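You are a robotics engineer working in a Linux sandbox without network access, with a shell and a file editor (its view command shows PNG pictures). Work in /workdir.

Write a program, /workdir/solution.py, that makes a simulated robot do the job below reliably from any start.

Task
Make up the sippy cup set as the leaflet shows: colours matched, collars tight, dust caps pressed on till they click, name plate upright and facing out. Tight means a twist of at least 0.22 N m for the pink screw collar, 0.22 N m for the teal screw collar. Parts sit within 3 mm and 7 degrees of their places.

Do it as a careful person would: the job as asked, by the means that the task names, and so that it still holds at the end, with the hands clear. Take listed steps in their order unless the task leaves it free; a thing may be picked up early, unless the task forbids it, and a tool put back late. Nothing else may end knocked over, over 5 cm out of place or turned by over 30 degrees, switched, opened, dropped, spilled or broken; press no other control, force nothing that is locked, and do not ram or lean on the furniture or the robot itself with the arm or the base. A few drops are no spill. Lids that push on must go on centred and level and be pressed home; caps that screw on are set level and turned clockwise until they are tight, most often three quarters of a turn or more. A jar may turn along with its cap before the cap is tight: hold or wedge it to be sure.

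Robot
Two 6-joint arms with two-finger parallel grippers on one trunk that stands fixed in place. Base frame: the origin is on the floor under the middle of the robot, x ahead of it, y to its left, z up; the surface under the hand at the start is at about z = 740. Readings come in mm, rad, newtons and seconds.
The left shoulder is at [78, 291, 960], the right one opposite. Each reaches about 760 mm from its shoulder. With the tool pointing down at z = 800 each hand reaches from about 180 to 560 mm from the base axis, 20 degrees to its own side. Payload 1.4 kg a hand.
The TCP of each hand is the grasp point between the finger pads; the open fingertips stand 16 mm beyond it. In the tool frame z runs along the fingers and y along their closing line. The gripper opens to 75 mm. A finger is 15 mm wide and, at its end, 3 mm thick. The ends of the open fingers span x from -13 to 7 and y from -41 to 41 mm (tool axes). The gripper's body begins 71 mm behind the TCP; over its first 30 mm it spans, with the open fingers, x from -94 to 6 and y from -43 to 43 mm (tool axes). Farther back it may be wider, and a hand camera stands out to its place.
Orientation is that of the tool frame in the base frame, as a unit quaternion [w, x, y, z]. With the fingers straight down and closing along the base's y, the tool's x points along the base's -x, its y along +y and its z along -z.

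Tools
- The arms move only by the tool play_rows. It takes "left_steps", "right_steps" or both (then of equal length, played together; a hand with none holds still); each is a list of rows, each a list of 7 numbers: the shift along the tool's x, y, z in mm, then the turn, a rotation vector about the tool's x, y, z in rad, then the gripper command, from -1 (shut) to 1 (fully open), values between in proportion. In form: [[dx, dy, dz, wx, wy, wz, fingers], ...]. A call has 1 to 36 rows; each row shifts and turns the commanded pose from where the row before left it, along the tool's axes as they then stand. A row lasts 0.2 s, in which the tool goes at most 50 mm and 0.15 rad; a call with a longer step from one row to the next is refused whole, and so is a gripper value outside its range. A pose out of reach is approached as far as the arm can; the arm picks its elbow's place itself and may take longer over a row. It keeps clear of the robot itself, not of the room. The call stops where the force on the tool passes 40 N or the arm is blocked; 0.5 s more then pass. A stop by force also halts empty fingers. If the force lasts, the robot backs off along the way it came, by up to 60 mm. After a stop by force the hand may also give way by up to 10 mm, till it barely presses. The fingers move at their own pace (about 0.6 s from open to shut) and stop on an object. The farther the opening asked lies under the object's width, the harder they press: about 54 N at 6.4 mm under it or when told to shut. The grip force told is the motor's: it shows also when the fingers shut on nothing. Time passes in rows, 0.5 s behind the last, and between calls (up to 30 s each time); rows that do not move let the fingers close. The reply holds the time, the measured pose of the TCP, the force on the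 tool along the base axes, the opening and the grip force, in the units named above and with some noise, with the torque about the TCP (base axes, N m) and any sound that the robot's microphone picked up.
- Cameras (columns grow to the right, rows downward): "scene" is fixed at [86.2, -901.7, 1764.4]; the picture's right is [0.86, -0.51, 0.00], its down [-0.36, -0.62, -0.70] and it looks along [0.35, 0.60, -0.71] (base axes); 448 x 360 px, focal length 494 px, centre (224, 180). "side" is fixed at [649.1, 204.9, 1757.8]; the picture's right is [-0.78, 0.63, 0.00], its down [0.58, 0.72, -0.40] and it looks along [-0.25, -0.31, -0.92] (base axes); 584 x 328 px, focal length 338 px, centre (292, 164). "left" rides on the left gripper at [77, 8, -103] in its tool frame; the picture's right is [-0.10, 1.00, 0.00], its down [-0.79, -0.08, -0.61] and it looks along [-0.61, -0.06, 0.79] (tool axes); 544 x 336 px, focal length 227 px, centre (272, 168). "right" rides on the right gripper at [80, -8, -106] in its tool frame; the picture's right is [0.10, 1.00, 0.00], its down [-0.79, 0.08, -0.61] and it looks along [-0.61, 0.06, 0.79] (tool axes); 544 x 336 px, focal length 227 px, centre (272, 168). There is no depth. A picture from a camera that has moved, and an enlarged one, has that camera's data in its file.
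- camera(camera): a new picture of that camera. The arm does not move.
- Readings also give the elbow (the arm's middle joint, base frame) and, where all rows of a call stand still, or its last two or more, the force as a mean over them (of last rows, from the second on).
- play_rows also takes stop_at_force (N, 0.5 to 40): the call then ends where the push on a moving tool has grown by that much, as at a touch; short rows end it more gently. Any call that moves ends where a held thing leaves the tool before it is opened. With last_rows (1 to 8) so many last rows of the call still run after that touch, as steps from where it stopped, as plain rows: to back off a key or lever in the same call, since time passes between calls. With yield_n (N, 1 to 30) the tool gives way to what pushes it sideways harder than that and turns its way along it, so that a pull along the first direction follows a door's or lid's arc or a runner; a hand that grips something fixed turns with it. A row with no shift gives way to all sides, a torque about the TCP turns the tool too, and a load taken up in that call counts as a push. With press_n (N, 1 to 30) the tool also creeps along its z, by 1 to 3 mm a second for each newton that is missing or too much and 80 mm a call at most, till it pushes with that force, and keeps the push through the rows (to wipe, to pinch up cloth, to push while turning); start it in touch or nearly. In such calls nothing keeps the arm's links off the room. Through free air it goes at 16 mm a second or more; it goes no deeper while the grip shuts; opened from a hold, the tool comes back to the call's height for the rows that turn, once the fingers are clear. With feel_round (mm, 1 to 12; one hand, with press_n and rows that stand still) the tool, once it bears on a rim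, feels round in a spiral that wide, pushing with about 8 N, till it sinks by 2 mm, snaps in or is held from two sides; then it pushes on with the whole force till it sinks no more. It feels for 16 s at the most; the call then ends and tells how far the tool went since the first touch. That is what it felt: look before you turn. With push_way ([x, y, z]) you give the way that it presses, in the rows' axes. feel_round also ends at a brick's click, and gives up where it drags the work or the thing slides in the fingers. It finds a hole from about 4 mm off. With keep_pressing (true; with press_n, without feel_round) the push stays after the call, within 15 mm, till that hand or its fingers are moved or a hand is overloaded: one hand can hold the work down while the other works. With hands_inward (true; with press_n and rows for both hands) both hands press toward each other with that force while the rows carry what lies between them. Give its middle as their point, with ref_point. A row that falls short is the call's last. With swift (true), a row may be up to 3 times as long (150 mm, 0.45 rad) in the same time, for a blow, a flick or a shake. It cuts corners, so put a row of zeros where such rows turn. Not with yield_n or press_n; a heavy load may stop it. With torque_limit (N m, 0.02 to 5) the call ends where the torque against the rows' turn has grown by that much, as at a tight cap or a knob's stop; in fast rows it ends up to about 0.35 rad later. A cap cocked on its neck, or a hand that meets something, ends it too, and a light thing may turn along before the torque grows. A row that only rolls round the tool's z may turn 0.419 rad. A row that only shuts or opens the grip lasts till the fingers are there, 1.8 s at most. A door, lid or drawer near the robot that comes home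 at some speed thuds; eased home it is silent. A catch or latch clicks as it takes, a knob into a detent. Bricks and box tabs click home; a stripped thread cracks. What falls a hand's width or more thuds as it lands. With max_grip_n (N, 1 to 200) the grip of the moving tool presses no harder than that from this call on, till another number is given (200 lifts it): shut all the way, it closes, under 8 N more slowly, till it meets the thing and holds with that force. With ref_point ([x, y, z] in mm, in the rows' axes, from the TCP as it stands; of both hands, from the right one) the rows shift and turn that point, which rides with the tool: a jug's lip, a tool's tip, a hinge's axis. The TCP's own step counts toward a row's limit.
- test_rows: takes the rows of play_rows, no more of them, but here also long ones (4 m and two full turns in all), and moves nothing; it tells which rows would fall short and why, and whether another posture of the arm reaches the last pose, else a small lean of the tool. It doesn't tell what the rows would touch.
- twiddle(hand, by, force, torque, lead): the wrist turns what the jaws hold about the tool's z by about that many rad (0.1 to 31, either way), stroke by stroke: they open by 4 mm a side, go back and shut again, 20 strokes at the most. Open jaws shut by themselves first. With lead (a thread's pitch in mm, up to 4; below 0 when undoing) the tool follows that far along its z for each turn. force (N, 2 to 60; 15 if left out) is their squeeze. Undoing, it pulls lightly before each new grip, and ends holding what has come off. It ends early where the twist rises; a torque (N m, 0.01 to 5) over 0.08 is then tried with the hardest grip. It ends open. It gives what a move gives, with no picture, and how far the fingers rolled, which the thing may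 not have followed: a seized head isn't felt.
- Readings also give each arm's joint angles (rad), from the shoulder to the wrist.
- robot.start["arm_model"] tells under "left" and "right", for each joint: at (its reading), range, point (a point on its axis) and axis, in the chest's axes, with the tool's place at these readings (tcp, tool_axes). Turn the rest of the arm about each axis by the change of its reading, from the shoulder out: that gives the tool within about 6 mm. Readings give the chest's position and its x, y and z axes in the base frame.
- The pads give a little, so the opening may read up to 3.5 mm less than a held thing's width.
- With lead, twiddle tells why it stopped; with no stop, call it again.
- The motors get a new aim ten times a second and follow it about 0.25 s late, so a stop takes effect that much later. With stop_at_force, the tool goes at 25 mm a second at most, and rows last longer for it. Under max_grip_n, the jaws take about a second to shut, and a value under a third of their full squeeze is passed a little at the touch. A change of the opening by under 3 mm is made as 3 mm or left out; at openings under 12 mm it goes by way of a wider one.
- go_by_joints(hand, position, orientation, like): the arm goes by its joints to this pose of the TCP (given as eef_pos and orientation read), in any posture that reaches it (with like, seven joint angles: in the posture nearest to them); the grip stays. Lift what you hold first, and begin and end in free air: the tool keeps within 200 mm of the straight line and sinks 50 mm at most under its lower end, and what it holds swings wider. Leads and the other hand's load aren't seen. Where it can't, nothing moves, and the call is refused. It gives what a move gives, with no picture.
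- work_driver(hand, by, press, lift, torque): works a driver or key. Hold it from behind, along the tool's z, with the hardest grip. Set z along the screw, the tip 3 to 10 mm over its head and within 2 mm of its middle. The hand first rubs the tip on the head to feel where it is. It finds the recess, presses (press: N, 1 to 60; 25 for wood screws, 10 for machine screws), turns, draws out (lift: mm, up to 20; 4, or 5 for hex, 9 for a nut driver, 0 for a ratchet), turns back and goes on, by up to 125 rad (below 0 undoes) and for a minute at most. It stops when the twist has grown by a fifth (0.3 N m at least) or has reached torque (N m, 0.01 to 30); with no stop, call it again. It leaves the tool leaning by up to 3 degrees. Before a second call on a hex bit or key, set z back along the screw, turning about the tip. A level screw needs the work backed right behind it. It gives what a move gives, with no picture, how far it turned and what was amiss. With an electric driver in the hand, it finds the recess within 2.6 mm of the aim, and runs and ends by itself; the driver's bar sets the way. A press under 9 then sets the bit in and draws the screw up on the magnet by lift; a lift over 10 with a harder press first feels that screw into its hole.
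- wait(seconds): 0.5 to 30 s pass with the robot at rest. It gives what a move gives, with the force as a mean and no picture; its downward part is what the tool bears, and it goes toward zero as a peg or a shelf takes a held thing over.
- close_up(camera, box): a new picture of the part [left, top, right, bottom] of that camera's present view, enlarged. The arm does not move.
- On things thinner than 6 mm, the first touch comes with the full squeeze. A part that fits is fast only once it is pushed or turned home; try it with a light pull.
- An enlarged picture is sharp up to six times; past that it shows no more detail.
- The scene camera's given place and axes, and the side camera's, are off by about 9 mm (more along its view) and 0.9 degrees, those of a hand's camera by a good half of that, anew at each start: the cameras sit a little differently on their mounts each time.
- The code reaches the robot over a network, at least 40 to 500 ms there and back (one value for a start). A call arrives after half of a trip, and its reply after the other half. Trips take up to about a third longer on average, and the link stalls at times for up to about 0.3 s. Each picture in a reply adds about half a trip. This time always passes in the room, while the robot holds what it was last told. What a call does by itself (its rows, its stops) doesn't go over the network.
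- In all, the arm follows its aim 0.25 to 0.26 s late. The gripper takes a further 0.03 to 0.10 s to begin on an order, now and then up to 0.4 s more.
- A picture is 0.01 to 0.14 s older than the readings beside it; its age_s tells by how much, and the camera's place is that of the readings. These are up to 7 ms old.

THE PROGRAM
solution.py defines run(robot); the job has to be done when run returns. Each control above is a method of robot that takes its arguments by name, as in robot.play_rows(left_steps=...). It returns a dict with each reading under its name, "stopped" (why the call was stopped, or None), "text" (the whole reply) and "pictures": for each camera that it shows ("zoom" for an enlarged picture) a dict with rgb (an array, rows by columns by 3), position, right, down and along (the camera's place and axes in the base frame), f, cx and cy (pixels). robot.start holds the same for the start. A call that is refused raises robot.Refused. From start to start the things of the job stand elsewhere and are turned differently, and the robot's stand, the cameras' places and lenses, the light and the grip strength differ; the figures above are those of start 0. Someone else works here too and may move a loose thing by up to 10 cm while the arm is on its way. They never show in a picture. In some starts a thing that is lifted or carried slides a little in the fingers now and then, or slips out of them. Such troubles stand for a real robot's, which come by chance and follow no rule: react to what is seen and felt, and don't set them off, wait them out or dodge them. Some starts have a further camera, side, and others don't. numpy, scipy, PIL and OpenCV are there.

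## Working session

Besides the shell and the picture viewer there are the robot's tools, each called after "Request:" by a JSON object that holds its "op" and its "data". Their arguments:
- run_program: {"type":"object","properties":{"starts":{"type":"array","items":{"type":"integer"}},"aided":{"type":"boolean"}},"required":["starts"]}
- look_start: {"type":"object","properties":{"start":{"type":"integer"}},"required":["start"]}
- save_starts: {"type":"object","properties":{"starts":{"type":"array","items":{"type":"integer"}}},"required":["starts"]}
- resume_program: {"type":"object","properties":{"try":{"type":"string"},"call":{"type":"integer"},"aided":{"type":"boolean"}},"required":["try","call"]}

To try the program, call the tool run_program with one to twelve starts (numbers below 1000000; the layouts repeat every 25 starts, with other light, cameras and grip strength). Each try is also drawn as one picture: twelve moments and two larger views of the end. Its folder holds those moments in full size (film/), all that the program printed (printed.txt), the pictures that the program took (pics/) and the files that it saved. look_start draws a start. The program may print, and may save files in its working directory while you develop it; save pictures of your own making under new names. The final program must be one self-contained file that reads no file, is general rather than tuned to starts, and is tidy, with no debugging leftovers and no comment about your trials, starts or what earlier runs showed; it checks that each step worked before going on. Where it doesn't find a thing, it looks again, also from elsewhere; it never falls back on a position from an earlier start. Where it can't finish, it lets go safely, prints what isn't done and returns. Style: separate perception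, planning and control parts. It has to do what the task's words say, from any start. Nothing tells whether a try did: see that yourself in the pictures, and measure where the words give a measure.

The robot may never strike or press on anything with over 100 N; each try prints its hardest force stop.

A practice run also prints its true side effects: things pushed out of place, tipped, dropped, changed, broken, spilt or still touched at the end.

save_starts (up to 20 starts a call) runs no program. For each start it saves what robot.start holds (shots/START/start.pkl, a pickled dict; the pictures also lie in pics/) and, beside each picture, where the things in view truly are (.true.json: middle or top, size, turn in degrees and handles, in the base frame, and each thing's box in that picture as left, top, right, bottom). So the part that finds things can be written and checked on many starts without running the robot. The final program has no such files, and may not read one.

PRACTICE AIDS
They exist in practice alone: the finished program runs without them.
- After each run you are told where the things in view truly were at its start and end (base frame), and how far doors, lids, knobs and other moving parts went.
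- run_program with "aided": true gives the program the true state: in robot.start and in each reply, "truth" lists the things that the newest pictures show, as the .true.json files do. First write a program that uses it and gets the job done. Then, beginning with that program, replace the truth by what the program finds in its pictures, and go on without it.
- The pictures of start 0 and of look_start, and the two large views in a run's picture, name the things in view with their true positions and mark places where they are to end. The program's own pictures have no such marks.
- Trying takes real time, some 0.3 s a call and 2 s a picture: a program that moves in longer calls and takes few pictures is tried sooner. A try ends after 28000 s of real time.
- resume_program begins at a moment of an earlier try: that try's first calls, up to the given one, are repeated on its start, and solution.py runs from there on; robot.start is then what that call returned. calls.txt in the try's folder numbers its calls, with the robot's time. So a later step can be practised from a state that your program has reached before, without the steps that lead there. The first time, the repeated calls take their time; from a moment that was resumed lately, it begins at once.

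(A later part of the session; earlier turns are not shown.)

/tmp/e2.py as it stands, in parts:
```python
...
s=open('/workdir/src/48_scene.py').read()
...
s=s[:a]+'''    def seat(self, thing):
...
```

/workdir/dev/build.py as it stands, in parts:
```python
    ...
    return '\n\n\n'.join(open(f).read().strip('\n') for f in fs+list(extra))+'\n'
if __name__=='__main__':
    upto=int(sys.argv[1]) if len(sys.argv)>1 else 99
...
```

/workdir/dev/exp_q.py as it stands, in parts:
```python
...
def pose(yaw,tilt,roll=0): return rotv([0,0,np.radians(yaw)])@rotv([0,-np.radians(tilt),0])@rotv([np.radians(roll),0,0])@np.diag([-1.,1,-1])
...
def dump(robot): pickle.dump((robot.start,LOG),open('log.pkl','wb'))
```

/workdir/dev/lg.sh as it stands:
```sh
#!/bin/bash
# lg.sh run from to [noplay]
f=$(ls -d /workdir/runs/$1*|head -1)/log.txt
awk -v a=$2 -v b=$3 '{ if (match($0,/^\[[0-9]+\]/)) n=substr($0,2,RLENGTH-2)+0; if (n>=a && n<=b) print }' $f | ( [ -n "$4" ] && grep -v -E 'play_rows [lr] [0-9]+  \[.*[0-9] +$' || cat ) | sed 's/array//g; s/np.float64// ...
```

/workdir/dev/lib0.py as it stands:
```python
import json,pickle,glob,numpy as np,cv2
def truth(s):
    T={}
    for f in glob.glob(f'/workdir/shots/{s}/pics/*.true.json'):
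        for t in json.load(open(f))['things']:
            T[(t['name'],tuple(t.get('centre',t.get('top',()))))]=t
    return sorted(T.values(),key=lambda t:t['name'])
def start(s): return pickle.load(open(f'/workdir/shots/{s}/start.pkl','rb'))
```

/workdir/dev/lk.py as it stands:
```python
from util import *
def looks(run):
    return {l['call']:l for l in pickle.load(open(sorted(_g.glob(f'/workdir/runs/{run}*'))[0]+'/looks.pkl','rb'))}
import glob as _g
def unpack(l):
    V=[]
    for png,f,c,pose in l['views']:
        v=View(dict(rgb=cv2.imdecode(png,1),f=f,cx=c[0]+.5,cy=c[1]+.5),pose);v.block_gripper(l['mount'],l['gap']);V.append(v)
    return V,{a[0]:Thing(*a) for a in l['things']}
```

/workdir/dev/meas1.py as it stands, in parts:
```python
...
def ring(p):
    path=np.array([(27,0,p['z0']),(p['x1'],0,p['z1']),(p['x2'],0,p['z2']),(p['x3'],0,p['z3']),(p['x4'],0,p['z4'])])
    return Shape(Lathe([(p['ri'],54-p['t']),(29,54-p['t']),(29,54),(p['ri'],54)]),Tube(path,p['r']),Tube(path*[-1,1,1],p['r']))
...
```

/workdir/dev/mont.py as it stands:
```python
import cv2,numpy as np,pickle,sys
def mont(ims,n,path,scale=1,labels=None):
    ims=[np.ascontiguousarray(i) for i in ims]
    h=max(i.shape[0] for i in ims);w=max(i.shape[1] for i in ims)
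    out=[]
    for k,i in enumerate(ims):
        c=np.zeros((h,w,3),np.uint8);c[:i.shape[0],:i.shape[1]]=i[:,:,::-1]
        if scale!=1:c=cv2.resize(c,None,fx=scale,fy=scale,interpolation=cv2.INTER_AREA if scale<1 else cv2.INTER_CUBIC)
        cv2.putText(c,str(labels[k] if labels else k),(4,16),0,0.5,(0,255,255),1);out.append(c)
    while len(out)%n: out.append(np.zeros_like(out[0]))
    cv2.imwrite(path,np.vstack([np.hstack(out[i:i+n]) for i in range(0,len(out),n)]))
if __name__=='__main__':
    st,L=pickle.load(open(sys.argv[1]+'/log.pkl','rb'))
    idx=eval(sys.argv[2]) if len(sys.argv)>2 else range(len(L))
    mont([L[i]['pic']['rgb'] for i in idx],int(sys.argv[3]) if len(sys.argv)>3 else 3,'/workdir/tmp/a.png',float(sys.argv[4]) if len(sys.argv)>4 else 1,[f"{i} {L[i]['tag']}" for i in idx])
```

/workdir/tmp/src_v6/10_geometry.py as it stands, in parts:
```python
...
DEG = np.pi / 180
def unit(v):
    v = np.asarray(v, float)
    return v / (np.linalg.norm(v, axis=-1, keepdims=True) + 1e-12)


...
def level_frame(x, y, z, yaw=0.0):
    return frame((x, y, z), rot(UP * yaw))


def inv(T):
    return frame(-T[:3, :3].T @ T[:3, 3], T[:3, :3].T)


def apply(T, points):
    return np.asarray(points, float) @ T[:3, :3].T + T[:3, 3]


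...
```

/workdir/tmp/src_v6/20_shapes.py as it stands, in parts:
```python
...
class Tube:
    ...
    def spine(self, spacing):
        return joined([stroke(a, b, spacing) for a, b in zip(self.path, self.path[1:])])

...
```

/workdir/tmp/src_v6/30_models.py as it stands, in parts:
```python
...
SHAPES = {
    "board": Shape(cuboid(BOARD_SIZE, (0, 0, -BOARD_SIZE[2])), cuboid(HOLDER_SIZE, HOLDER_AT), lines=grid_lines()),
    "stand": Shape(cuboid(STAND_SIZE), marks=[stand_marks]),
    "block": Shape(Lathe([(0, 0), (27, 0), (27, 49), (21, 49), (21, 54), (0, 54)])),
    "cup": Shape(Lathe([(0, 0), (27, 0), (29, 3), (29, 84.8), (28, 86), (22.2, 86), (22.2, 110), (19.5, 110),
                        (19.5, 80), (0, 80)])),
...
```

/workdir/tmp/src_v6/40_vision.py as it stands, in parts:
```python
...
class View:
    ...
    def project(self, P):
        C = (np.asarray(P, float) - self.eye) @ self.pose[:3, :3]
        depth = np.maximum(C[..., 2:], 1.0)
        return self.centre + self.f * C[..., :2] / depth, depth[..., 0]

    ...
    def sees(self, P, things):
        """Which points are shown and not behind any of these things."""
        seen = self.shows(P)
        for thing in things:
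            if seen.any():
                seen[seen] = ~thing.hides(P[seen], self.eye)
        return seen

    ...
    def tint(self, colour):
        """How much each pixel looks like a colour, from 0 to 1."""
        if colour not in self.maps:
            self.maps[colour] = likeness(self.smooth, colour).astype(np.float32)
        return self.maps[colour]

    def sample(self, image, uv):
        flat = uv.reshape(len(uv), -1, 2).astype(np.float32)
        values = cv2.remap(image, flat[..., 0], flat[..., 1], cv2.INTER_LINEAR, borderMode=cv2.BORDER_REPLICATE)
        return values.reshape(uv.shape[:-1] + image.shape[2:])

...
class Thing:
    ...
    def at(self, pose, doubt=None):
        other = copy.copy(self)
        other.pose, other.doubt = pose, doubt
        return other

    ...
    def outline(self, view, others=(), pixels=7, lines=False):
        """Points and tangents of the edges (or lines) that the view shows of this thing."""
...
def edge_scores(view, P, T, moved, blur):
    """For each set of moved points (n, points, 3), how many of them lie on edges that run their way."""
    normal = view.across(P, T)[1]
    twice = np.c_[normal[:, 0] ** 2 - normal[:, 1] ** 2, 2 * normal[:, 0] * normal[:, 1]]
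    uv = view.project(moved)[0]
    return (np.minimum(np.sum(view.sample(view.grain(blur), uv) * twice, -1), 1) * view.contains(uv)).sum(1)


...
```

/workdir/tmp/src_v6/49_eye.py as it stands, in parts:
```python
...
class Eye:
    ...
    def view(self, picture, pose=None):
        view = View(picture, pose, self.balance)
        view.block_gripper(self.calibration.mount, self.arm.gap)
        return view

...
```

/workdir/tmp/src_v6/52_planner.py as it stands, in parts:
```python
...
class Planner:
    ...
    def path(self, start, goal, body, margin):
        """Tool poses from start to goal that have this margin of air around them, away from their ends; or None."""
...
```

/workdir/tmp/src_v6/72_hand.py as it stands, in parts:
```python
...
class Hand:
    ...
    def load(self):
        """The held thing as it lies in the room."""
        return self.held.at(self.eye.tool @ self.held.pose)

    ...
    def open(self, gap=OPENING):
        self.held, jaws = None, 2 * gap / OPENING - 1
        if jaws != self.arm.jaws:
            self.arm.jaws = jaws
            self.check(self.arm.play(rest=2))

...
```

```bash
cd /workdir; cat src/46_finding.py; W=190 dev/lg.sh 026_start138 880 990 noplay | grep -v travel | head -60
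```

```text
# ======================================================================
# Perception: finding a thing in located pictures, however it lies.
# ======================================================================

# How each kind can come to rest: its tilt about its own x in degrees, and how many headings to try.
RESTS = {
    "stand": [(0, 72)],
    "block": [(0, 1)],
    "cup": [(0, 1), (70, 16), (90, 16), (180, 1)],
    "ring": [(0, 24), (35, 18), (62, 24), (180, 24)],
    "spout": [(0, 1), (22, 6), (50, 8), (120, 12)],
    "collar": [(0, 1), (18, 6), (90, 8), (162, 6), (180, 1)],
    "cap": [(0, 1), (20, 6), (90, 8), (160, 6), (180, 1)],
    "plate": [(90, 24), (-90, 24)],
}
CELL = 6.0
CELLS = np.stack(np.meshgrid(np.arange(180, 800, CELL), np.arange(-720, 720, CELL), [0], indexing="ij"), -1)[:, :, 0]


def clearance(P, things, table=True, enough=50.0):
    """How far each point is from these things and the table, up to enough."""
    gaps = np.minimum(P[..., 2] - TABLE_Z, enough) if table else np.full(P.shape[:-1], float(enough))
    for thing in things:
        offset = P - thing.middle
        near = np.einsum("...i,...i", offset, offset) < (thing.shape.radius + enough) ** 2
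        if near.any():
            gaps[near] = np.minimum(gaps[near], thing.distance(P[near]))
    return gaps


def colour_map(views, colour, z):
    """For each cell of the table, the share of views that show this colour at height z."""
    P = CELLS + [0, 0, z]
    votes, seen = np.zeros(P.shape[:2]), np.full(P.shape[:2], 0.6)
    for view in views:
        uv, depth = view.project(P)
        weight = view.shows(P) * (depth < 520)
        votes += weight * view.sample(view.tint(colour), uv)
        seen += weight
    return votes / seen


class Clutter:
    """The big pale things at the back of the table (the leaflet, baskets), as a wall that slopes away."""

    RIM_HEIGHT, OVERHANG = 70.0, 22.0

    def __init__(self, views):
        pale = (colour_map(views, "white", BOARD_Z) > 0.35) & (CELLS[..., 0] > 350)
        labels = ndimage.label(ndimage.binary_opening(pale, np.ones((3, 3))))[0]
        zone = np.zeros(pale.shape, np.uint8)
        for label in range(1, labels.max() + 1):
            cells = np.argwhere(labels == label)[:, ::-1].astype(np.int32)
            if np.ptp(cells, axis=0).max() * CELL > 100:
                cv2.fillConvexPoly(zone, cv2.convexHull(cells), 1)
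        zone = np.maximum.accumulate(zone, axis=0)
        zone[-1] = 1
        self.outside = (ndimage.distance_transform_edt(1 - zone) - ndimage.distance_transform_edt(zone)) * CELL

    def beside(self, P):
        cell = np.clip(np.round((P[..., :2] - CELLS[0, 0, :2]) / CELL), 0, np.array(CELLS.shape[:2]) - 1).astype(int)
        return self.outside[cell[..., 0], cell[..., 1]]

    def distance(self, P):
        return self.beside(P) - self.OVERHANG + np.maximum(P[..., 2] - TABLE_Z - self.RIM_HEIGHT, 0) * 0.6


def hunches(thing, views, others, clutter, most=5):
    """Places where a patch of the thing's colour and size shows from most sides, the likeliest first."""
    size = min(thing.shape.radius, 60) / CELL
    patches = []
    for z in TABLE_Z + np.array([10, 20] if thing.kind == "spout" else [12, 30, 55]):
        share = colour_map(views, thing.colour, z) ** 2 * (clearance(CELLS + [0, 0, z], others) > 2)
        around = cv2.GaussianBlur(share, (0, 0), size * 1.3)
        patches.append(cv2.GaussianBlur(share * (clutter.outside > 2 * CELL), (0, 0), size / 2) - around)
    patch = np.max(patches, axis=0)
    peaks = (patch == ndimage.maximum_filter(patch, 7)) & (patch > max(0.001, 0.05 * patch.max()))
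    return CELLS[peaks][np.argsort(-patch[peaks])[:most]] + [0, 0, TABLE_Z + 30]


def best_views(views, place, others, most=4):
    """The views that show most of the room about a place, and from near."""
    P = place + np.array(list(itertools.product((-20, 0, 20), (-20, 0, 20), (-8, 12))))
    worth = np.array([v.sees(P, others).mean() ** 2 * v.f ** 0.5 / length(v.eye - place) for v in views])
    return [views[i] for i in np.argsort(-worth)[:most] if worth[i] > 0.15 * worth.max()]


def paint(thing, view):
    """Sample points of a thing, and the colour that they should have in this view."""
    P = thing.shape.sparse
    P = apply(thing.pose, P[P[:, 2] < CUP_SHOULDER - 8])
    from_behind = thing.kind == "plate" and apply(inv(thing.pose), view.eye)[1] > 0
    return P, "wood" if from_behind else thing.colour


def colour_share(thing, views, others):
    right, seen = 0.0, 10.0
    for view in views:
        P, colour = paint(thing, view)
        P = P[view.sees(P, [other for other in others if other.name != thing.name])]
        if len(P):
            right, seen = right + view.sample(view.tint(colour), view.project(P)[0]).sum(), seen + len(P)
    return right / seen


def best_step(thing, steps, views, others=(), blur=2.0):
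    """Of many small steps, the one that best lays a thing on the edges and on its colour: the score and the pose."""
    edges, colours, edge_count, colour_count = np.zeros(len(steps)), np.zeros(len(steps)), 3, 10
    pivot = thing.hub[:3, 3]
    for view in views:
        zoom = view.f / 230
        P, T = thing.outline(view, others, (7 + thing.shape.radius / 12) * zoom ** 0.7)
        if len(P):
            edges += edge_scores(view, P, T, stepped(P, steps, pivot), blur * zoom ** 0.7)
            edge_count += len(P)
        P, colour = paint(thing, view)
        P = P[:60][view.sees(P[:60], others)]
        if len(P):
            colours += view.sample(view.tint(colour), view.project(stepped(P, steps, pivot))[0]).sum(1)
            colour_count += len(P)
    scores = edges / edge_count + 0.7 * colours / colour_count
    return scores.max(), thing.after(steps[scores.argmax()])


def settled(thing, doubt, views, others=(), reach=3.0):
    """Fits a thing that may be as far from its pose as the doubt says. Gives the fit's quality and the thing."""
    for share in (0.5, 0.25):
        thing = thing.at(best_step(thing, draws(doubt * share ** 2, 500), views, others, 1.5)[1], doubt)
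    return Fit(views, [thing], others).run(reach).quality(thing), thing


def rough_pose(thing, tilt, count, place, levels, views):
    """The best pose near a place, on one of these levels, for one way that the thing can rest; and its score."""
    grid = np.arange(-24, 25, 4.0) * (3.5 if thing.kind == "stand" else 1.5 if thing.shape.radius > 50 else 1)
    steps = np.array(list(itertools.product(grid, grid, np.subtract(levels, TABLE_Z), [0], [0], [0])))
    trials = []
    for yaw in np.arange(count if thing.kind != "ring" or tilt % 180 else count // 2) * 2 * np.pi / count:
        R = rot(UP * yaw) @ rot([tilt * DEG, 0, 0])
        foot = np.r_[(place - R @ thing.shape.middle)[:2], TABLE_Z - (thing.shape.skin @ R[2]).min()]
        trials.append(best_step(thing.at(frame(foot, R)), steps, views))
    return max(trials, key=lambda r: r[0])


def stood(thing, others):
    """The thing with its doubt, and set exactly level where it plainly stands on a level."""
    if lean(thing.pose) < 7 * DEG and thing.kind not in ("ring", "plate"):
        for level in (TABLE_Z, BOARD_Z):
            pose = turned(thing.pose, rotvec(rot_between(thing.pose[:3, 2], UP)), thing.middle)
            if abs(pose[2, 3] - level) < 3:
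                pose[2, 3] = level
                gap = clearance(thing.at(pose).skin, [o for o in others if o.kind == "board"]).min()
                if abs(gap) < 0.5:
                    return thing.at(pose, spread((2.5, 2.5, 0.1), (0.05, 0.05, 2)))
    return thing.at(thing.pose, spread(2, 3))


def judge(thing, views, others, reach, turn):
    """Fits a thing from a rough pose, or from an exact one if reach is 0. Gives how believable the fit is, and it."""
    if reach:
        thing = stood(settled(thing, spread(reach, turn), views, others, reach * 0.6)[1], others)
    quality = Fit(views, [thing], others).run(2).quality(thing)
    if any(other.kind == thing.kind and length(other.middle - thing.middle) < 20 for other in others):
        return 0.0, thing
    hover = max(clearance(thing.skin, others).min(), TABLE_Z - thing.skin[:, 2].min())
    plain = 0.3 if thing.kind in ("spout", "plate") else 0.6
    usual = 1.0 if lean(thing.pose) < 35 * DEG else 0.8
    return usual * quality * min(1, colour_share(thing, views, others) / plain) * ramp(hover, 14, 3), thing


def candidates(thing, views, others, places):
    """Believable poses of a thing near these places, with their scores, the best first."""
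    rough = []
    for place in places:
        near, levels = best_views(views, place, others), [TABLE_Z, BOARD_Z]
        levels += [t.pose[2, 3] + STAND_SIZE[2] for t in others if t.kind == "stand" and t.distance(place[None]) < 20]
        for tilt, count in RESTS[thing.kind] if near else ():
            score, pose = rough_pose(thing, tilt, count, place, levels, near)
            rough.append((score * (1.2 if tilt < 30 else 1), pose, near))
    rough = sorted(rough, key=lambda r: -r[0])[:8]
    reach, turn = {"stand": (12, 3), "block": (6, 3)}.get(thing.kind, (6, 12))
    return sorted((judge(thing.at(pose), near, others, reach, turn) for _, pose, near in rough), key=lambda r: -r[0])
[882] > inspect teal ring
[885] look r dtool [-0.1 -0.1 -0.1] | teal ring 0.5 [-0.1 -0.6 -0 -0.2 0.3 0.7] [480.9 -393.7 801.7] | stand 0.63 [-0.6 -0.9 -0.4]
[885] DONE square_ring teal clock 1124.6
[885] STEP square_ring pink
[885] > inspect pink ring
[888] look r dtool [-0.7 0.6 0.5] | pink ring 0.41 [0.1 -0.4 0.6 -0.4 -0 -3.3] [482.6 -257.7 802.4] | stand 0.63 [0.8 0.3 0.5]
[888] > swivel 'pink ring' 130 28 0 0 3
[888] > approach 'right' 'pink ring' 130 28 0 0 [482.5 -257.3 801.8] 0
[891] look r dtool [-0.1 -0 0.3] | pink ring 0.36 [0.2 -0 0.3 -0.6 -0.1 -6.9] [482.7 -257.2 802.2] | stand 0.62 [-0.2 0.2 -0.2]
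[895] look r dtool [-0.6 -0.4 0.2] | pink ring 0.31 [0.2 0.1 0.5 -0.4 0 -13 ] [482.5 -257.2 802.3] | stand 0.63 [-0 -0.1 0.1]
[895] ! approach the pink ring lies differently
[895] ! swivel the pink ring lies differently
[895] MISHAP the pink ring lies differently
[895] > withdraw -
[895] > withdraw right
[896] FAILED square_ring pink clock 1138.7
[896] STEP square_ring pink
[896] > survey 
[923] > inspect pink ring
[926] look r dtool [-0.2 -0.8 -0.3] | pink ring 0.41 [0.2 -0.3 0.6 -0.4 -0 0.4] [482.9 -256.7 802.1] | stand 0.61 [0.4 -0.2 0.3]
[926] DONE square_ring pink clock 1192.4
[926] STEP plate 
[926] > approach 'right' 'plate' 0 0 20 0 0 [349.9 -395.1 749 ] 0
[930] look r dtool [-0.6 2.2 0 ] | plate 0.51 [0.3 0.2 0 -0.1 -0.4 0 ] [350.2 -394.9 749 ]
[935] look r dtool [-0 -0.2 0.2] | plate 0.55 [-0.2 0.1 0 -0 0.3 -0 ] [350.1 -394.9 749 ]
[939] r 3 {'max_grip_n': 48} [365.3 -382.2 794.4] F [-0.1 0.8 0 ] M [-0.05 0.09 0.02] gap 2.0 53.8 
[943] look r dtool [-0.4 -1.1 0.2] | held 0.75 [0.2 -0.2 -0.5 0.2 -0.2 -0.1]
[943] > set_down 'stand' [435.4 -324.2 761 ]
[944] > line_up 24 1.5
[946] look r dtool [0.5 0.7 0.4] | stand 0.57 [-0.1 0.9 -0 -0 0 -0.4] [475.3 -323.4 749 ] | held 0.77 [-0.1 0 0.1 -0 -0.1 0.1]
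[949] look r dtool [-0.2 0 -0.2] | stand 0.68 [0.1 -0 -0 -0 0 0 ] [475.4 -323.4 749 ] | held 0.72 [-0 0.2 -0.2 -0.2 -0.1 -0 ]
[949] > lower 17.5  'miss' [0.8 -0.4 -5.2 -0.1 -0  -0.5]
[951] > line_up 17.5 0.8
[953] look r dtool [0.5 0.5 0.2] | stand 0.53 [-0 0.1 -0 -0 0 -0 ] [475.4 -323.3 749 ] | held 0.75 [0 -0.3 -0 0.3 -0 0 ]
[961] look r dtool [0.1 -1.2 -0.2] | stand 0.53 [-0.2 0.4 0 -0 0 0.1] [475.2 -322.9 749 ] | held 0.59 [0.2 0 -0.2 -0.1 0.1 -0 ]
[966] look r dtool [-0.4 -0.6 -0.8] | stand 0.63 [0 0.1 0 -0 0 0 ] [475.3 -322.8 749 ] | held 0.67 [0.1 0.1 -0.2 -0.2 0.1 0 ]
[969] look r dtool [-0.3 -0.1 -0 ] | stand 0.53 [-0 -0.1 0 -0 0 -0 ] [475.3 -322.9 749 ] | held 0.64 [-0.1 -0.1 0.1 0.2 0 -0 ]
[972] look r dtool [-0.1 0.9 2.4] | stand 0.56 [-0.5 -0.3 0 -0 0 -0 ] [474.7 -323.1 749 ] | held 0.53 [-0.2 -0 0 0 0.1 -0 ]
[976] look r dtool [0.2 -0.1 -0.1] | stand 0.56 [0 0.1 0 -0 0 0 ] [474.7 -323 749.1] | held 0.51 [-0.8 -0 -0.2 0 0.2 0.2]
[980] look r dtool [0.1 0.4 -0.4] | stand 0.56 [0.1 0.1 0 -0 0 -0 ] [474.9 -322.9 749.1] | held 0.5 [-0.8 -0 -0.3 0 0.2 0.2]
[982] look r dtool [0 0 0.] | stand 0.55 [0 -0.1 0 -0 0 0 ] [474.9 -323.1 749.1] | held 0.5 [0.1 0 -0.1 -0 0.1 -0 ]
[982] sits plate False [1.1 -6.7 12.4 -7 -0.8 -0.6]
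[983] > line_up 17.5 0.8
[985] look r dtool [0.4 0.7 -1.5] | stand 0.52 [0.5 -0.1 0 -0 0 -0 ] [475.4 -323.2 749.1] | held 0.65 [1 0.1 0.3 -0 -0 -0.3]
```

```bash
cd /workdir; cat src/20_shapes.py | sed -n 1,170p; cat dev/util.py | head -40; ls runs/026_start138 | head -30; cat runs/026_start138/printed.txt | tail -5
```

```text
# ======================================================================
# Shapes. Each solid gives its signed distance and the edges an eye sees.
# ======================================================================

def stroke(a, b, spacing, margin=0.0):
    """Points and tangents along the line from a to b."""
    a, b = np.asarray(a, float), np.asarray(b, float)
    span = length(b - a)
    n = max(1, int(round((span - 2 * margin) / spacing)))
    along = margin + (np.arange(n) + 0.5) / n * (span - 2 * margin)
    way = (b - a) / span
    return a + along[:, None] * way, np.tile(way, (n, 1))


def circle(centre, radius, spacing):
    n = max(8, int(2 * np.pi * radius / spacing))
    a = (np.arange(n) + 0.5) * 2 * np.pi / n
    out = np.c_[np.cos(a), np.sin(a), np.zeros(n)]
    return np.asarray(centre) + radius * out, np.cross(UP, out)


def joined(strokes):
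    if not strokes:
        return np.zeros((0, 3)), np.zeros((0, 3))
    return np.vstack([s[0] for s in strokes]), np.vstack([s[1] for s in strokes])


class Lathe:
    """A solid of revolution about z. The profile (r, z) runs anticlockwise."""

    CELL = 0.25
    CREASE = 50 * DEG

    def __init__(self, profile):
        self.profile = np.array(profile, float)
        step = np.roll(self.profile, -1, 0) - self.profile
        self.normals = unit(np.c_[step[:, 1], -step[:, 0]])
        self.corner = np.array([0.0, self.profile[:, 1].min() - 2])
        cols, rows = ((self.profile.max(0) + 2 - self.corner) / self.CELL).astype(int)
        solid = np.zeros((rows, cols), np.uint8)
        cv2.fillPoly(solid, [np.round((self.profile - self.corner) / self.CELL * 16).astype(np.int32)], 1, shift=4)
        self.table = (ndimage.distance_transform_edt(1 - solid) - ndimage.distance_transform_edt(solid)) * self.CELL

    def distance(self, P):
        r = np.hypot(P[..., 0], P[..., 1]) / self.CELL
        z = (P[..., 2] - self.corner[1]) / self.CELL
        col = np.minimum(r + 0.5, self.table.shape[1] - 1).astype(int)
        row = np.clip(z + 0.5, 0, self.table.shape[0] - 1).astype(int)
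        return self.table[row, col] + np.maximum(np.hypot(r - col, z - row) - 1, 0) * self.CELL

    def edges(self, eye, spacing):
        strokes = []
        reach, bearing = np.hypot(eye[0], eye[1]) + 1e-9, np.arctan2(eye[1], eye[0])
        for i, (r, z) in enumerate(self.profile):
            before, after = self.normals[i - 1], self.normals[i]
            r2, z2 = self.profile[(i + 1) % len(self.profile)]
            bend = np.arctan2(before[0] * after[1] - before[1] * after[0], before @ after)
            if r > 0 and bend > 0:
                P, T = circle((0, 0, z), r, spacing)
                outward = P[:, :2] @ eye[:2] / r - r
                faces = [n[0] * outward + n[1] * (eye[2] - z) > 0 for n in (before, after)]
                seen = faces[0] | faces[1] if bend > self.CREASE else faces[0] ^ faces[1]
                strokes.append((P[seen], T[seen]))
            if after[0] > 0.05:
                cosine = (r + after[1] / after[0] * (z - eye[2])) / reach
                if abs(cosine) < 1 and np.hypot(r2 - r, z2 - z) > 0.4 * spacing:
                    for a in bearing + np.arccos(cosine) * np.array([-1, 1]):
                        c, s = np.cos(a), np.sin(a)
                        strokes.append(stroke((r * c, r * s, z), (r2 * c, r2 * s, z2), spacing))
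        return joined(strokes)

    def skin(self, spacing):
        rings = [stroke(np.r_[a, 0], np.r_[b, 0], spacing)[0]
                 for a, b in zip(self.profile, np.roll(self.profile, -1, 0)) if a[0] + b[0] > 0]
        return np.vstack([circle((0, 0, z), r, spacing)[0] for r, z, _ in np.vstack(rings)])


class Box:
    """A block from corner low to corner high."""

    def __init__(self, low, high):
        self.low, self.high = np.array(low, float), np.array(high, float)

    def distance(self, P):
        q = np.maximum(self.low - P, P - self.high)
        return np.linalg.norm(np.maximum(q, 0), axis=-1) + np.minimum(q.max(-1), 0)

    def hides(self, P, eye, depth):
        way = eye - P + 1e-9
        a, b = (self.low + depth - P) / way, (self.high - depth - P) / way
        return np.maximum(np.minimum(a, b).max(1), 0) < np.minimum(np.maximum(a, b).min(1), 1)

    def edges(self, eye, spacing):
        strokes = []
        ends, facing = (self.low, self.high), (eye < self.low, eye > self.high)
        for k, s, t in itertools.product(range(3), (0, 1), (0, 1)):
            i, j = (k + 1) % 3, (k + 2) % 3
            if facing[s][i] or facing[t][j]:
                a, b = self.low.copy(), self.high.copy()
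                a[i] = b[i] = ends[s][i]
                a[j] = b[j] = ends[t][j]
                strokes.append(stroke(a, b, spacing, min(1.0, (b[k] - a[k]) / 4)))
        return joined(strokes)

    def skin(self, spacing):
        axes = [np.linspace(a, b, int((b - a) / spacing) + 2) for a, b in zip(self.low, self.high)]
        P = np.stack(np.meshgrid(*axes), -1).reshape(-1, 3)
        return P[self.distance(P) > -0.01]


class Tube:
    """A round bar along a polyline."""

    def __init__(self, path, radius):
        self.path, self.radius = np.array(path, float), radius

    def distance(self, P):
        best = np.full(P.shape[:-1], np.inf)
        for a, b in zip(self.path, self.path[1:]):
            t = np.clip((P - a) @ (b - a) / ((b - a) @ (b - a)), 0, 1)
            best = np.minimum(best, np.linalg.norm(P - a - t[..., None] * (b - a), axis=-1))
        return best - self.radius

    def spine(self, spacing):
        return joined([stroke(a, b, spacing) for a, b in zip(self.path, self.path[1:])])

    def edges(self, eye, spacing):
        P, T = self.spine(spacing)
        side = unit(np.cross(T, eye - P)) * self.radius
        return np.vstack([P + side, P - side]), np.vstack([T, T])

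    def skin(self, spacing):
        P, T = self.spine(spacing)
        u = unit(np.cross(T, [0.01, 1, 0.02])) * self.radius
        return np.vstack([P + u, P - u, P + np.cross(T, u), P - np.cross(T, u)])


class Shape:
    """Solids in one frame, with further edges (functions of the spacing) and thin lines drawn on them."""

    def __init__(self, *solids, marks=(), lines=None):
        self.solids, self.marks, self.lines = solids, marks, lines
        self.skin = np.vstack([s.skin(5.0) for s in solids])
        self.sparse = self.skin[np.random.default_rng(0).permutation(len(self.skin))[:120]]
        self.middle = (self.skin.min(0) + self.skin.max(0)) / 2
        self.radius = np.linalg.norm(self.skin - self.middle, axis=1).max() + 1

    def distance(self, P):
        return np.min([s.distance(P) for s in self.solids], axis=0)

    def hides(self, P, eye, depth=0.35):
        """Which points have this shape between them and the eye."""
        if all(isinstance(s, Box) for s in self.solids):
            return np.any([s.hides(P, eye, depth) for s in self.solids], axis=0)
        way = unit(eye - P)
        nearest = np.einsum("ij,ij->i", self.middle - P, way)
        half = self.radius ** 2 - np.sum((P + nearest[:, None] * way - self.middle) ** 2, axis=1)
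        half = np.sqrt(np.maximum(half, 0))
        first, last = np.maximum(nearest - half, 0.8), nearest + half
        hidden = np.zeros(len(P), bool)
        cut = last > first
        if cut.any():
            t = first[cut, None] + (last - first)[cut, None] * np.linspace(0, 1, 36) ** 1.5
            hidden[cut] = self.distance(P[cut, None] + t[..., None] * way[cut, None]).min(1) < -depth
        return hidden

    def edges(self, eye, spacing):
        P, T = joined([s.edges(eye, spacing) for s in self.solids] + [m(spacing) for m in self.marks])
        seen = ~self.hides(P, eye)
        return P[seen], T[seen]
exec(open('/workdir/dev/S.py').read())
from mont import mont
from lib0 import start,truth
def draw(view,P,col=(255,0,0),scale=1,im=None,r=10):
    if im is None: im=cv2.resize(np.clip(view.rgb,0,255).astype('u1'),None,fx=scale,fy=scale,interpolation=cv2.INTER_CUBIC)
    for u in (view.project(P)[0]+.5)*scale-.5:
        if abs(u).max()<5000: cv2.circle(im,(int(u[0]*16),int(u[1]*16)),r,col,-1,cv2.LINE_AA,4)
    return im
def overlay(view,things,others=(),scale=1,px=5):
    im=draw(view,np.zeros((0,3)),scale=scale)
    for t in things:
        draw(view,t.outline(view,others,px)[0],(255,255,0),scale,im)
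        if t.shape.lines is not None: draw(view,t.outline(view,others,lines=True)[0],(0,255,0),scale,im)
    return im
def quat(q): return Rotation.from_quat([q[1],q[2],q[3],q[0]]).as_matrix()
calls.txt
dbg
film
film.png
log.txt
looks.pkl
pics
printed.txt
solution.py
start.pkl
state_1020.pkl
state_1129.pkl
state_1202.pkl
state_1206.pkl
state_1234.pkl
state_1324.pkl
state_133.pkl
state_1431.pkl
state_176.pkl
state_270.pkl
state_362.pkl
state_442.pkl
state_653.pkl
state_72.pkl
state_863.pkl
state_885.pkl
state_896.pkl
state_926.pkl
survey_1260.pkl
survey_1313.pkl
Taking stock: the pink ring lies differently.
Taking stock: the pink ring lies differently.
Taking stock: the pink ring lies differently.
Taking stock: the pink ring lies differently.
The sippy cup set is made up.
```

```bash
cd /workdir; cat src/52_planner.py
```

```text
# ======================================================================
# Planning: where a hand can go, and how a part gets to its place.
# ======================================================================

def backed(tool, distance):
    return tool @ frame((0, 0, -distance))


def carried(poses, points):
    """Points of a frame at each of many poses."""
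    return points @ poses[:, :3, :3].transpose(0, 2, 1) + poses[:, None, :3, 3]


class Planner:
    """Plans for one arm among the things of the scene. A cost is infinite for what cannot be done."""

    def __init__(self, linkage, scene):
        self.linkage, self.scene = linkage, scene
        self.corners, self.failures = np.vstack([BODY.skin(200), CAMERA.skin(200)]), []

    def strain(self, tools, slack=0.0):
        """The cost of reaching each of these poses; it is higher near those at which something has failed."""
        q = self.linkage.inverse(tools)
        room = self.linkage.room(q)
        cost = 2.5 * ramp(room, 0.45, 0.07) ** 2 + 0.15 * q[:, 5] ** 2 + 0.5 * q[:, 4] ** 2
        for failure in self.failures:
            apart = np.linalg.norm(carried(tools, self.corners) - apply(failure, self.corners), axis=-1).max(1)
            cost += 5 * ramp(apart, 130, 30)
        return np.where((room > 0.08 - 0.07 * slack) & (self.trunk_gaps(tools) > 18 - 10 * slack), cost, np.inf)

    def trunk_gaps(self, tools):
        """How far the hand stays from the robot's trunk, both in truth and as its motors read."""
        readings = self.linkage.base_offset @ tools @ self.linkage.tool_offset
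        return np.min([TRUNK.distance(carried(poses, self.corners)).min(1) for poses in (tools, readings)], axis=0)

    def tightness(self, tools, gap, things, slack=0.0):
        """The cost of having the gripper at each of these poses among things."""
        P = carried(tools, gripper_skin(gap))
        low = clearance(P, [t for t in things if t.kind == "board"], enough=15).min(1)
        near = clearance(P, [t for t in things if t.kind != "board"], table=False, enough=15).min(1)
        cost = 3 * ramp(near, 14, 2) ** 2 + ramp(low, 4, 1) + 8 * ramp(self.scene.clutter.distance(P).min(1), 12, -40)
        return np.where((low > 1.0 - 2 * slack) & (near > 2.0 - 2.5 * slack), cost, np.inf)

    def murk(self, tools, thing):
        """The cost of other things standing between the hand's camera and a thing."""
        P = thing.middle + (carried(tools, CAMERA_AT[None]) - thing.middle) * np.linspace(0.2, 1, 12)[:, None]
        others = [t for t in self.scene.others(thing) if length((t.middle - thing.middle)[:2]) > 20]
        gaps = np.minimum(clearance(P, others, table=False), self.scene.clutter.distance(P) + 10)
        return 3 * ramp(gaps.min(1), 12, -12)

    def costs(self, thing, grasps, lift, slack=0.0):
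        """The cost of each grasp of a thing as it lies, with the approach and a lift."""
        tools, stand_off = thing.pose @ np.array([g.tool for g in grasps]), HANDLING[thing.kind].stand_off
        stops = tools, frame(UP * lift) @ tools, backed(tools, stand_off)
        costs = np.array([g.cost for g in grasps]) + np.max([self.strain(T, slack) for T in stops], axis=0)
        others, openings = self.scene.others(thing), np.array([g.opening for g in grasps])
        for opening, (share, weight) in itertools.product(set(openings), ((0, 1.0), (0.4, 0.3), (1, 0.3))):
            rows = np.flatnonzero(np.isfinite(costs) & (openings == opening))
            if len(rows):
                at = backed(tools[rows], share * stand_off)
                costs[rows] += weight * (self.tightness(at, opening, others, slack) + self.murk(at, thing))
                own = clearance(carried(at, gripper_skin(opening)), [thing], table=False, enough=5).min(1)
                costs[rows[own < 2.5 - 5 * slack]] = np.inf
        return costs

    def best(self, thing, grasps, lift=0.0, slack=0.0):
        costs = self.costs(thing, grasps, lift, slack)
        return costs.min(), grasps[costs.argmin()]

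    def options(self, thing):
        """For each family, the best grasp of a thing as it lies: {family: (cost, grasp)}."""
        grasps, best = GRASPS[thing.kind], {}
        costs = self.costs(thing, grasps, HANDLING[thing.kind].lift)
        for i in np.argsort(costs)[:np.isfinite(costs).sum()]:
            best.setdefault(grasps[i].family, (costs[i], grasps[i]))
        return best

    def turn(self, thing, angle):
        """How best to turn a thing about its own axis by up to an angle: the cost, the grasp and how far it gets."""
        grasps = np.array([g for g in GRASPS[thing.kind] if g.square])
        worst, choices = np.zeros(len(grasps)), [(np.inf, (None, 0.0))]
        for share in np.linspace(0, 1, int(abs(angle) / (10 * DEG)) + 2):
            rows = np.isfinite(worst)
            if rows.any():
                costs = self.costs(thing.at(thing.pose @ level_frame(0, 0, 0, share * angle)), grasps[rows], 0.0)
                worst[rows] = np.maximum(worst[rows], costs)
                choices += [(worst.min() + 12 * (1 - share), (grasps[worst.argmin()], share * angle))] * int(share > 0)
        return min(choices, key=lambda choice: choice[0])

    def viewpoint(self, thing, axis=None):
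        """A tool pose from which the hand's camera sees a thing well, if need be along an axis; with its cost."""
        ways = list(itertools.product(range(-120, 121, 15), range(-15, 46, 15), (70, 100, 130)))
        tools = np.array([pointing(thing.middle, yaw * DEG, tilt * DEG) @ frame((-25, 0, -distance))
                          for yaw, tilt, distance in ways])
        costs = self.strain(tools) + self.murk(tools, thing) + np.array(ways)[:, 2] / 60
        costs += 3 * self.tightness(frame(-10 * UP) @ tools, OPENING, self.scene.others())
        if axis is not None:
            costs += 5 * (1 - np.abs(unit(carried(tools, CAMERA_AT[None])[:, 0] - thing.middle) @ axis))
        return costs.min(), tools[costs.argmin()]

    def gaps(self, postures, body):
        """The least clearance of the hand's body and of the forearm in each posture."""
        tools = self.linkage.forward(postures)
        hand, things = carried(tools, body), self.scene.others()
        forearm = carried(self.linkage.links(postures)[2], np.linspace(*self.linkage.points[2:4], 4))
        gaps = np.minimum(clearance(hand, things).min(1), clearance(forearm, things, enough=100).min(1) - 55)
        return np.min([gaps, self.scene.clutter.distance(hand).min(1), self.trunk_gaps(tools)], axis=0)

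    def line(self, a, b):
        """Postures from a to b, some 12 mm apart."""
        ends = self.linkage.forward(np.array([a, b]))
        n = int(max(np.abs(b - a).max() / 0.05, length(difference(*ends)[:3]) / 12)) + 2
        return np.linspace(a, b, n)

    def path(self, start, goal, body, margin):
        """Tool poses from start to goal that have this margin of air around them, away from their ends; or None."""
        ends = self.linkage.inverse(np.array([start, goal]))
        tight = self.gaps(ends, body)

        def free(a, b):
            postures = self.line(a, b)
            places = self.linkage.forward(postures)[:, None, :3, 3]
            away = np.linalg.norm(places - [start[:3, 3], goal[:3, 3]], axis=-1)
            return np.all(self.gaps(postures, body) > np.minimum((tight - 1.5 + away * margin / 150).min(1), margin))

        def ways_out(tool, q):
            inward = unit((self.linkage.base - tool[:3, 3]) * [1, 1, 0])
            shifts = [UP * up + inward * back + np.cross(UP, inward) * side
                      for up in (10, 40, 80, 130, 190) for back in (-25, 0, 40, 90, 150) for side in (0, -60, 60)]
            shifts += [-distance * tool[:3, 2] for distance in (30, 80)]
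            postures = self.linkage.inverse(np.array([shifted(tool, s) for s in sorted(shifts, key=length)]))
            postures[:, 3] = np.minimum(postures[:, 3], self.linkage.high[3] - 0.12)
            return [q, *postures[self.linkage.room(postures) > 0.08]]

        outs, ins = ways_out(start, ends[0]), ways_out(goal, ends[1])
        leads_out = functools.cache(lambda i: i == 0 or free(ends[0], outs[i]))
        leads_in = functools.cache(lambda j: j == 0 or free(ins[j], ends[1]))
        for i, j in sorted(itertools.product(range(len(outs)), range(len(ins))), key=lambda p: p[0] ** 2 + p[1] ** 2):
            if leads_out(i) and leads_in(j) and free(outs[i], ins[j]):
                corners = [ends[0], *[outs[i]] * (i > 0), *[ins[j]] * (j > 0), ends[1]]
                lines = [self.line(a, b)[:0:-2][::-1] for a, b in zip(corners, corners[1:])]
                return self.linkage.forward(np.vstack(lines))
        return None


# At what tilt the kinds that may have fallen over can be laid down again.
LYING = {"cup": 90 * DEG, "ring": 62 * DEG}
MOVE_COST = 4.0
# One hand takes a thing with a grasp and sets it down at a pose, which is its goal or a way station.
Move = collections.namedtuple("Move", "side grasp pose final")


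def free_spots(thing, scene, most=7):
    """Places on the board, in reach of both arms, where a thing can stand with room around it."""
    board, others = scene.things["board"], [t for t in scene.others(thing) if t.kind != "board"]
    P = np.array(list(itertools.product(np.arange(-330, 331, 10.0), np.arange(-70, 71, 10.0), [20.0])))
    P = apply(board.pose, P)
    room = np.min([clearance(P + UP * z, others, False, 100) for z in (0, 30)], axis=0) - thing.shape.radius
    room = np.minimum(room, np.linalg.norm(P - apply(board.pose, HOLDER_AT), axis=1) - 55 - thing.shape.radius)
    merit = np.minimum(room, 35) - np.hypot(P[:, 0] - 400, P[:, 1]) / 8
    merit[room < (-20 if thing.kind in LYING else 6)] = -np.inf
    spots = []
    while len(spots) < most and np.isfinite(merit.max()):
        spots.append(P[merit.argmax()] - 20 * UP)
        merit[np.linalg.norm(P - P[merit.argmax()], axis=1) < 45] = -np.inf
    return spots


def resting(thing, spot, tilt, yaw):
    """The pose of a thing that lies over a spot with this tilt about its own x."""
    R = rot(UP * yaw) @ rot([tilt, 0, 0])
    return frame(np.r_[(spot - R @ thing.shape.middle)[:2], spot[2] - (thing.shape.skin @ R[2]).min()], R)


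def way_stations(thing, scene):
    """Poses in which a thing may be set down on its way."""
    spots, yaws = free_spots(thing, scene), np.radians(np.arange(0, 360, 20))
    if thing.kind == "ring":
        blocks = [t for t in scene.others(thing) if t.kind == "block"]
        poses = [level_frame(*(b.pose[:3, 3] + UP * RING_ON_BLOCK), yaw) for b in blocks for yaw in yaws[:9]]
    elif thing.kind == "plate":
        poses = holder_seats(scene)
    else:
        poses = [frame(spot) for spot in spots]
    if lean(thing.pose) > 40 * DEG and thing.kind in LYING:
        poses += [resting(thing, spot, LYING[thing.kind], yaw) for spot in spots[:3] for yaw in yaws]

    def in_the_way(other, pose):
        under = other.kind == "board" or other is support(pose, scene)
        return not under and other.distance(thing.at(pose).skin).min() < 8

    return [pose for pose in poses if not any(in_the_way(other, pose) for other in scene.others(thing))]


def support(pose, scene):
    """The block under a pose, or else the board."""
    blocks = [t for t in scene.others() if t.kind == "block" and length((t.pose - pose)[:2, 3]) < 5]
    return blocks[0] if blocks else scene.things["board"]


def plan_move(thing, goal, scene, planners):
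    """The first move of the cheapest chain that brings a thing to its goal, or None."""
    poses = [thing.pose, goal, *way_stations(thing, scene)]
    rises = [0.0, HANDLING[thing.kind].drop] + [0.0] * len(poses)
    options = functools.cache(lambda i, side: planners[side].options(thing.at(shifted(poses[i], UP * rises[i]))))

    def moves(i, j):
        return [(cost + options(j, side)[family][0] + MOVE_COST * (j > 1), Move(side, grasp, poses[j], j == 1))
                for side in planners for family, (cost, grasp) in options(i, side).items()
                if family in options(j, side)]

    reached, done = {0: (0.0, None)}, set()
    while waiting := reached.keys() - done:
        i = min(waiting, key=lambda k: reached[k][0])
        cost, first = reached[i]
        if i == 1:
            return first
        done.add(i)
        for j in sorted(set(range(len(poses))) - done):
            if cost + MOVE_COST * (j > 1) < reached.get(1, [np.inf])[0]:
                step, move = min(moves(i, j), key=lambda m: m[0], default=(np.inf, None))
                if cost + step < reached.get(j, [np.inf])[0]:
                    reached[j] = cost + step, first or move
    return None
```

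```bash
cd /workdir; cat dev/py; cat dev/S.py | head -5; cat dev/build.py; cat > dev/t_spun.py <<'EOF'
from lk import *
import re,sys,time
def cases(runs):
    for run in runs:
        for d in sorted(_g.glob(f'/workdir/runs/{run}*')):
            if not os.path.exists(d+'/looks.pkl'): continue
            L=open(d+'/log.txt').read().split('\n');calls=[];armed=False
            for l in L:
                if 'STEP' in l: step=l
                if '> inspect' in l and 'ring' in l and 'square' in step: armed=True
                elif armed and '] look' in l: calls.append(int(l[1:l.index(']')]));armed=False
            K={l['call']:l for l in pickle.load(open(d+'/looks.pkl','rb'))}
            for c in calls:
                if c in K: yield os.path.basename(d),c,K[c]
import glob as _g,os
if __name__=='__main__':
    C=list(cases(['025','026']));print(len(C));pickle.dump(C,open('/workdir/tmp/ringcases.pkl','wb'))
EOF
dev/py t_spun.py
```

```text
#!/bin/bash
export OMP_NUM_THREADS=1 OPENBLAS_NUM_THREADS=1
cd /workdir/dev; PYTHONPATH=/workdir/dev:$PYTHONPATH python3 "$@"
# loads all src modules into this namespace (for offline work)
import glob as _g
for _f in sorted(_g.glob('/workdir/src/*.py')): exec(compile(open(_f).read(),_f,'exec'))
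import pickle,time,sys,json,os
np.set_printoptions(precision=2,suppress=True,linewidth=200)
import glob,sys
def source(upto=99,extra=()):
    fs=[f for f in sorted(glob.glob('/workdir/src/*.py')) if int(f.split('/')[-1][:2])<=upto]
    return '\n\n\n'.join(open(f).read().strip('\n') for f in fs+list(extra))+'\n'
if __name__=='__main__':
    upto=int(sys.argv[1]) if len(sys.argv)>1 else 99
    s=source(upto,sys.argv[2:]); compile(s,'solution.py','exec'); open('/workdir/solution.py','w').write(s); print(len(s.split('\n')),'lines')
163
```

```bash
cd /workdir; cat > dev/t_spun2.py <<'EOF'
from lk import *
C=pickle.load(open('/workdir/tmp/ringcases.pkl','rb'))
def curve(ring,view,others,yaws,blur):
    E,Cc,N=[],[],[]
    for a in yaws:
        t=ring.at(ring.pose@level_frame(0,0,0,a))
        P,T=t.outline(view,others,7)
        k=np.linalg.norm(apply(inv(t.pose),P)[:,:2],axis=1)>34;P,T=P[k],T[k]
        E.append(edge_scores(view,P,T,P[None],blur)[0] if len(P) else 0);N.append(len(P))
        S=apply(t.pose,SP);S=S+unit(view.eye-S)*4.2;S=S[view.sees(S,others+[t])]
        Cc.append((view.sample(view.tint(ring.colour),view.project(S)[0])-.5).sum() if len(S) else 0)
    return np.array(E),np.array(Cc),np.array(N)
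SP=np.vstack([s.spine(3)[0] for s in SHAPES['ring'].solids[1:]]);SP=SP[abs(SP[:,0])>34]
if __name__=='__main__':
  part=int(sys.argv[1]);R=[]
  for name,c,l in C[part::2]:
    V,T=unpack(l);ring=T[l['target']];others=[t for t in T.values() if t is not ring];t0=time.time()
    yaws=np.arange(-90,90,3.)*DEG
    E,Cc,N=curve(ring,V[0],others,yaws,4)
    R.append((name,c,l['target'],E,Cc,N,time.time()-t0))
  pickle.dump(R,open(f'/workdir/tmp/ringcurves{part}.pkl','wb'))
EOF
(dev/py t_spun2.py 0 & dev/py t_spun2.py 1; wait); cat > dev/t_spun3.py <<'EOF'
from util import *
R=sum([pickle.load(open(f'/workdir/tmp/ringcurves{p}.pkl','rb')) for p in (0,1)],[]);R.sort(key=lambda r:r[:2])
y=np.arange(-90,90,3.)
def pk(s):
    i=s.argmax();far=abs((y-y[i]+90)%180-90)>15
    return y[i],round(s[i],1),round(s[far].max(),1)
print(np.mean([r[-1] for r in R]))
for name,c,t,E,Cc,N,dt in R:
    a,b=pk(E),pk(Cc)
    if abs(a[0])>0 or abs(b[0])>3 or a[2]>.6*a[1] or b[2]>.6*b[1]: print(name[2:],c,t[:4],'E',*a,'C',*b,'N',N[E.argmax()])
EOF
dev/py t_spun3.py | sed 's/np.float..//g' | head -80
```

```text
0.8156749046653327
5_start127 890 teal E 0.0 59.8 36.4 C 3.0 6.0 -4.1 N 61
5_start127 907 teal E 0.0 55.7 36.9 C -3.0 6.0 -4.2 N 59
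5_start128 938 pink E -30.0 38.1 15.1 C -33.0 5.5 -5.5 N 43
5_start134 1023 pink E -75.0 99.7 19.9 C -78.0 16.5 -2.5 N 111
5_start139 1380 teal E 3.0 75.8 23.6 C 3.0 15.0 -3.2 N 93
6_start138 888 pink E 75.0 108.2 34.2 C 72.0 19.0 -2.5 N 118
6_start138 926 pink E 75.0 102.1 32.4 C 75.0 19.5 -2.6 N 110
6_start138 1209 pink E 78.0 110.6 33.5 C 78.0 19.5 -3.3 N 118
6_start138 1227 pink E 84.0 102.8 32.5 C 84.0 19.9 -2.5 N 110
6_start138 1263 pink E 84.0 112.1 36.6 C 84.0 20.0 -2.5 N 122
6_start138 1280 pink E -87.0 98.8 29.2 C -87.0 19.0 -3.4 N 110
6_start138 1316 pink E -90.0 109.3 27.6 C -90.0 19.0 -3.0 N 118
6_start138 1353 pink E -90.0 113.6 28.4 C -90.0 19.0 -3.0 N 122
6_start138 1389 pink E -90.0 109.9 28.1 C -90.0 19.0 -2.5 N 118
6_start144 994 pink E -36.0 55.3 17.4 C -36.0 5.5 -5.5 N 56
6_start147 776 teal E -39.0 48.9 13.6 C -42.0 5.5 -5.5 N 60
6_start149 1104 pink E -42.0 51.1 17.6 C -42.0 5.5 -3.5 N 56
```

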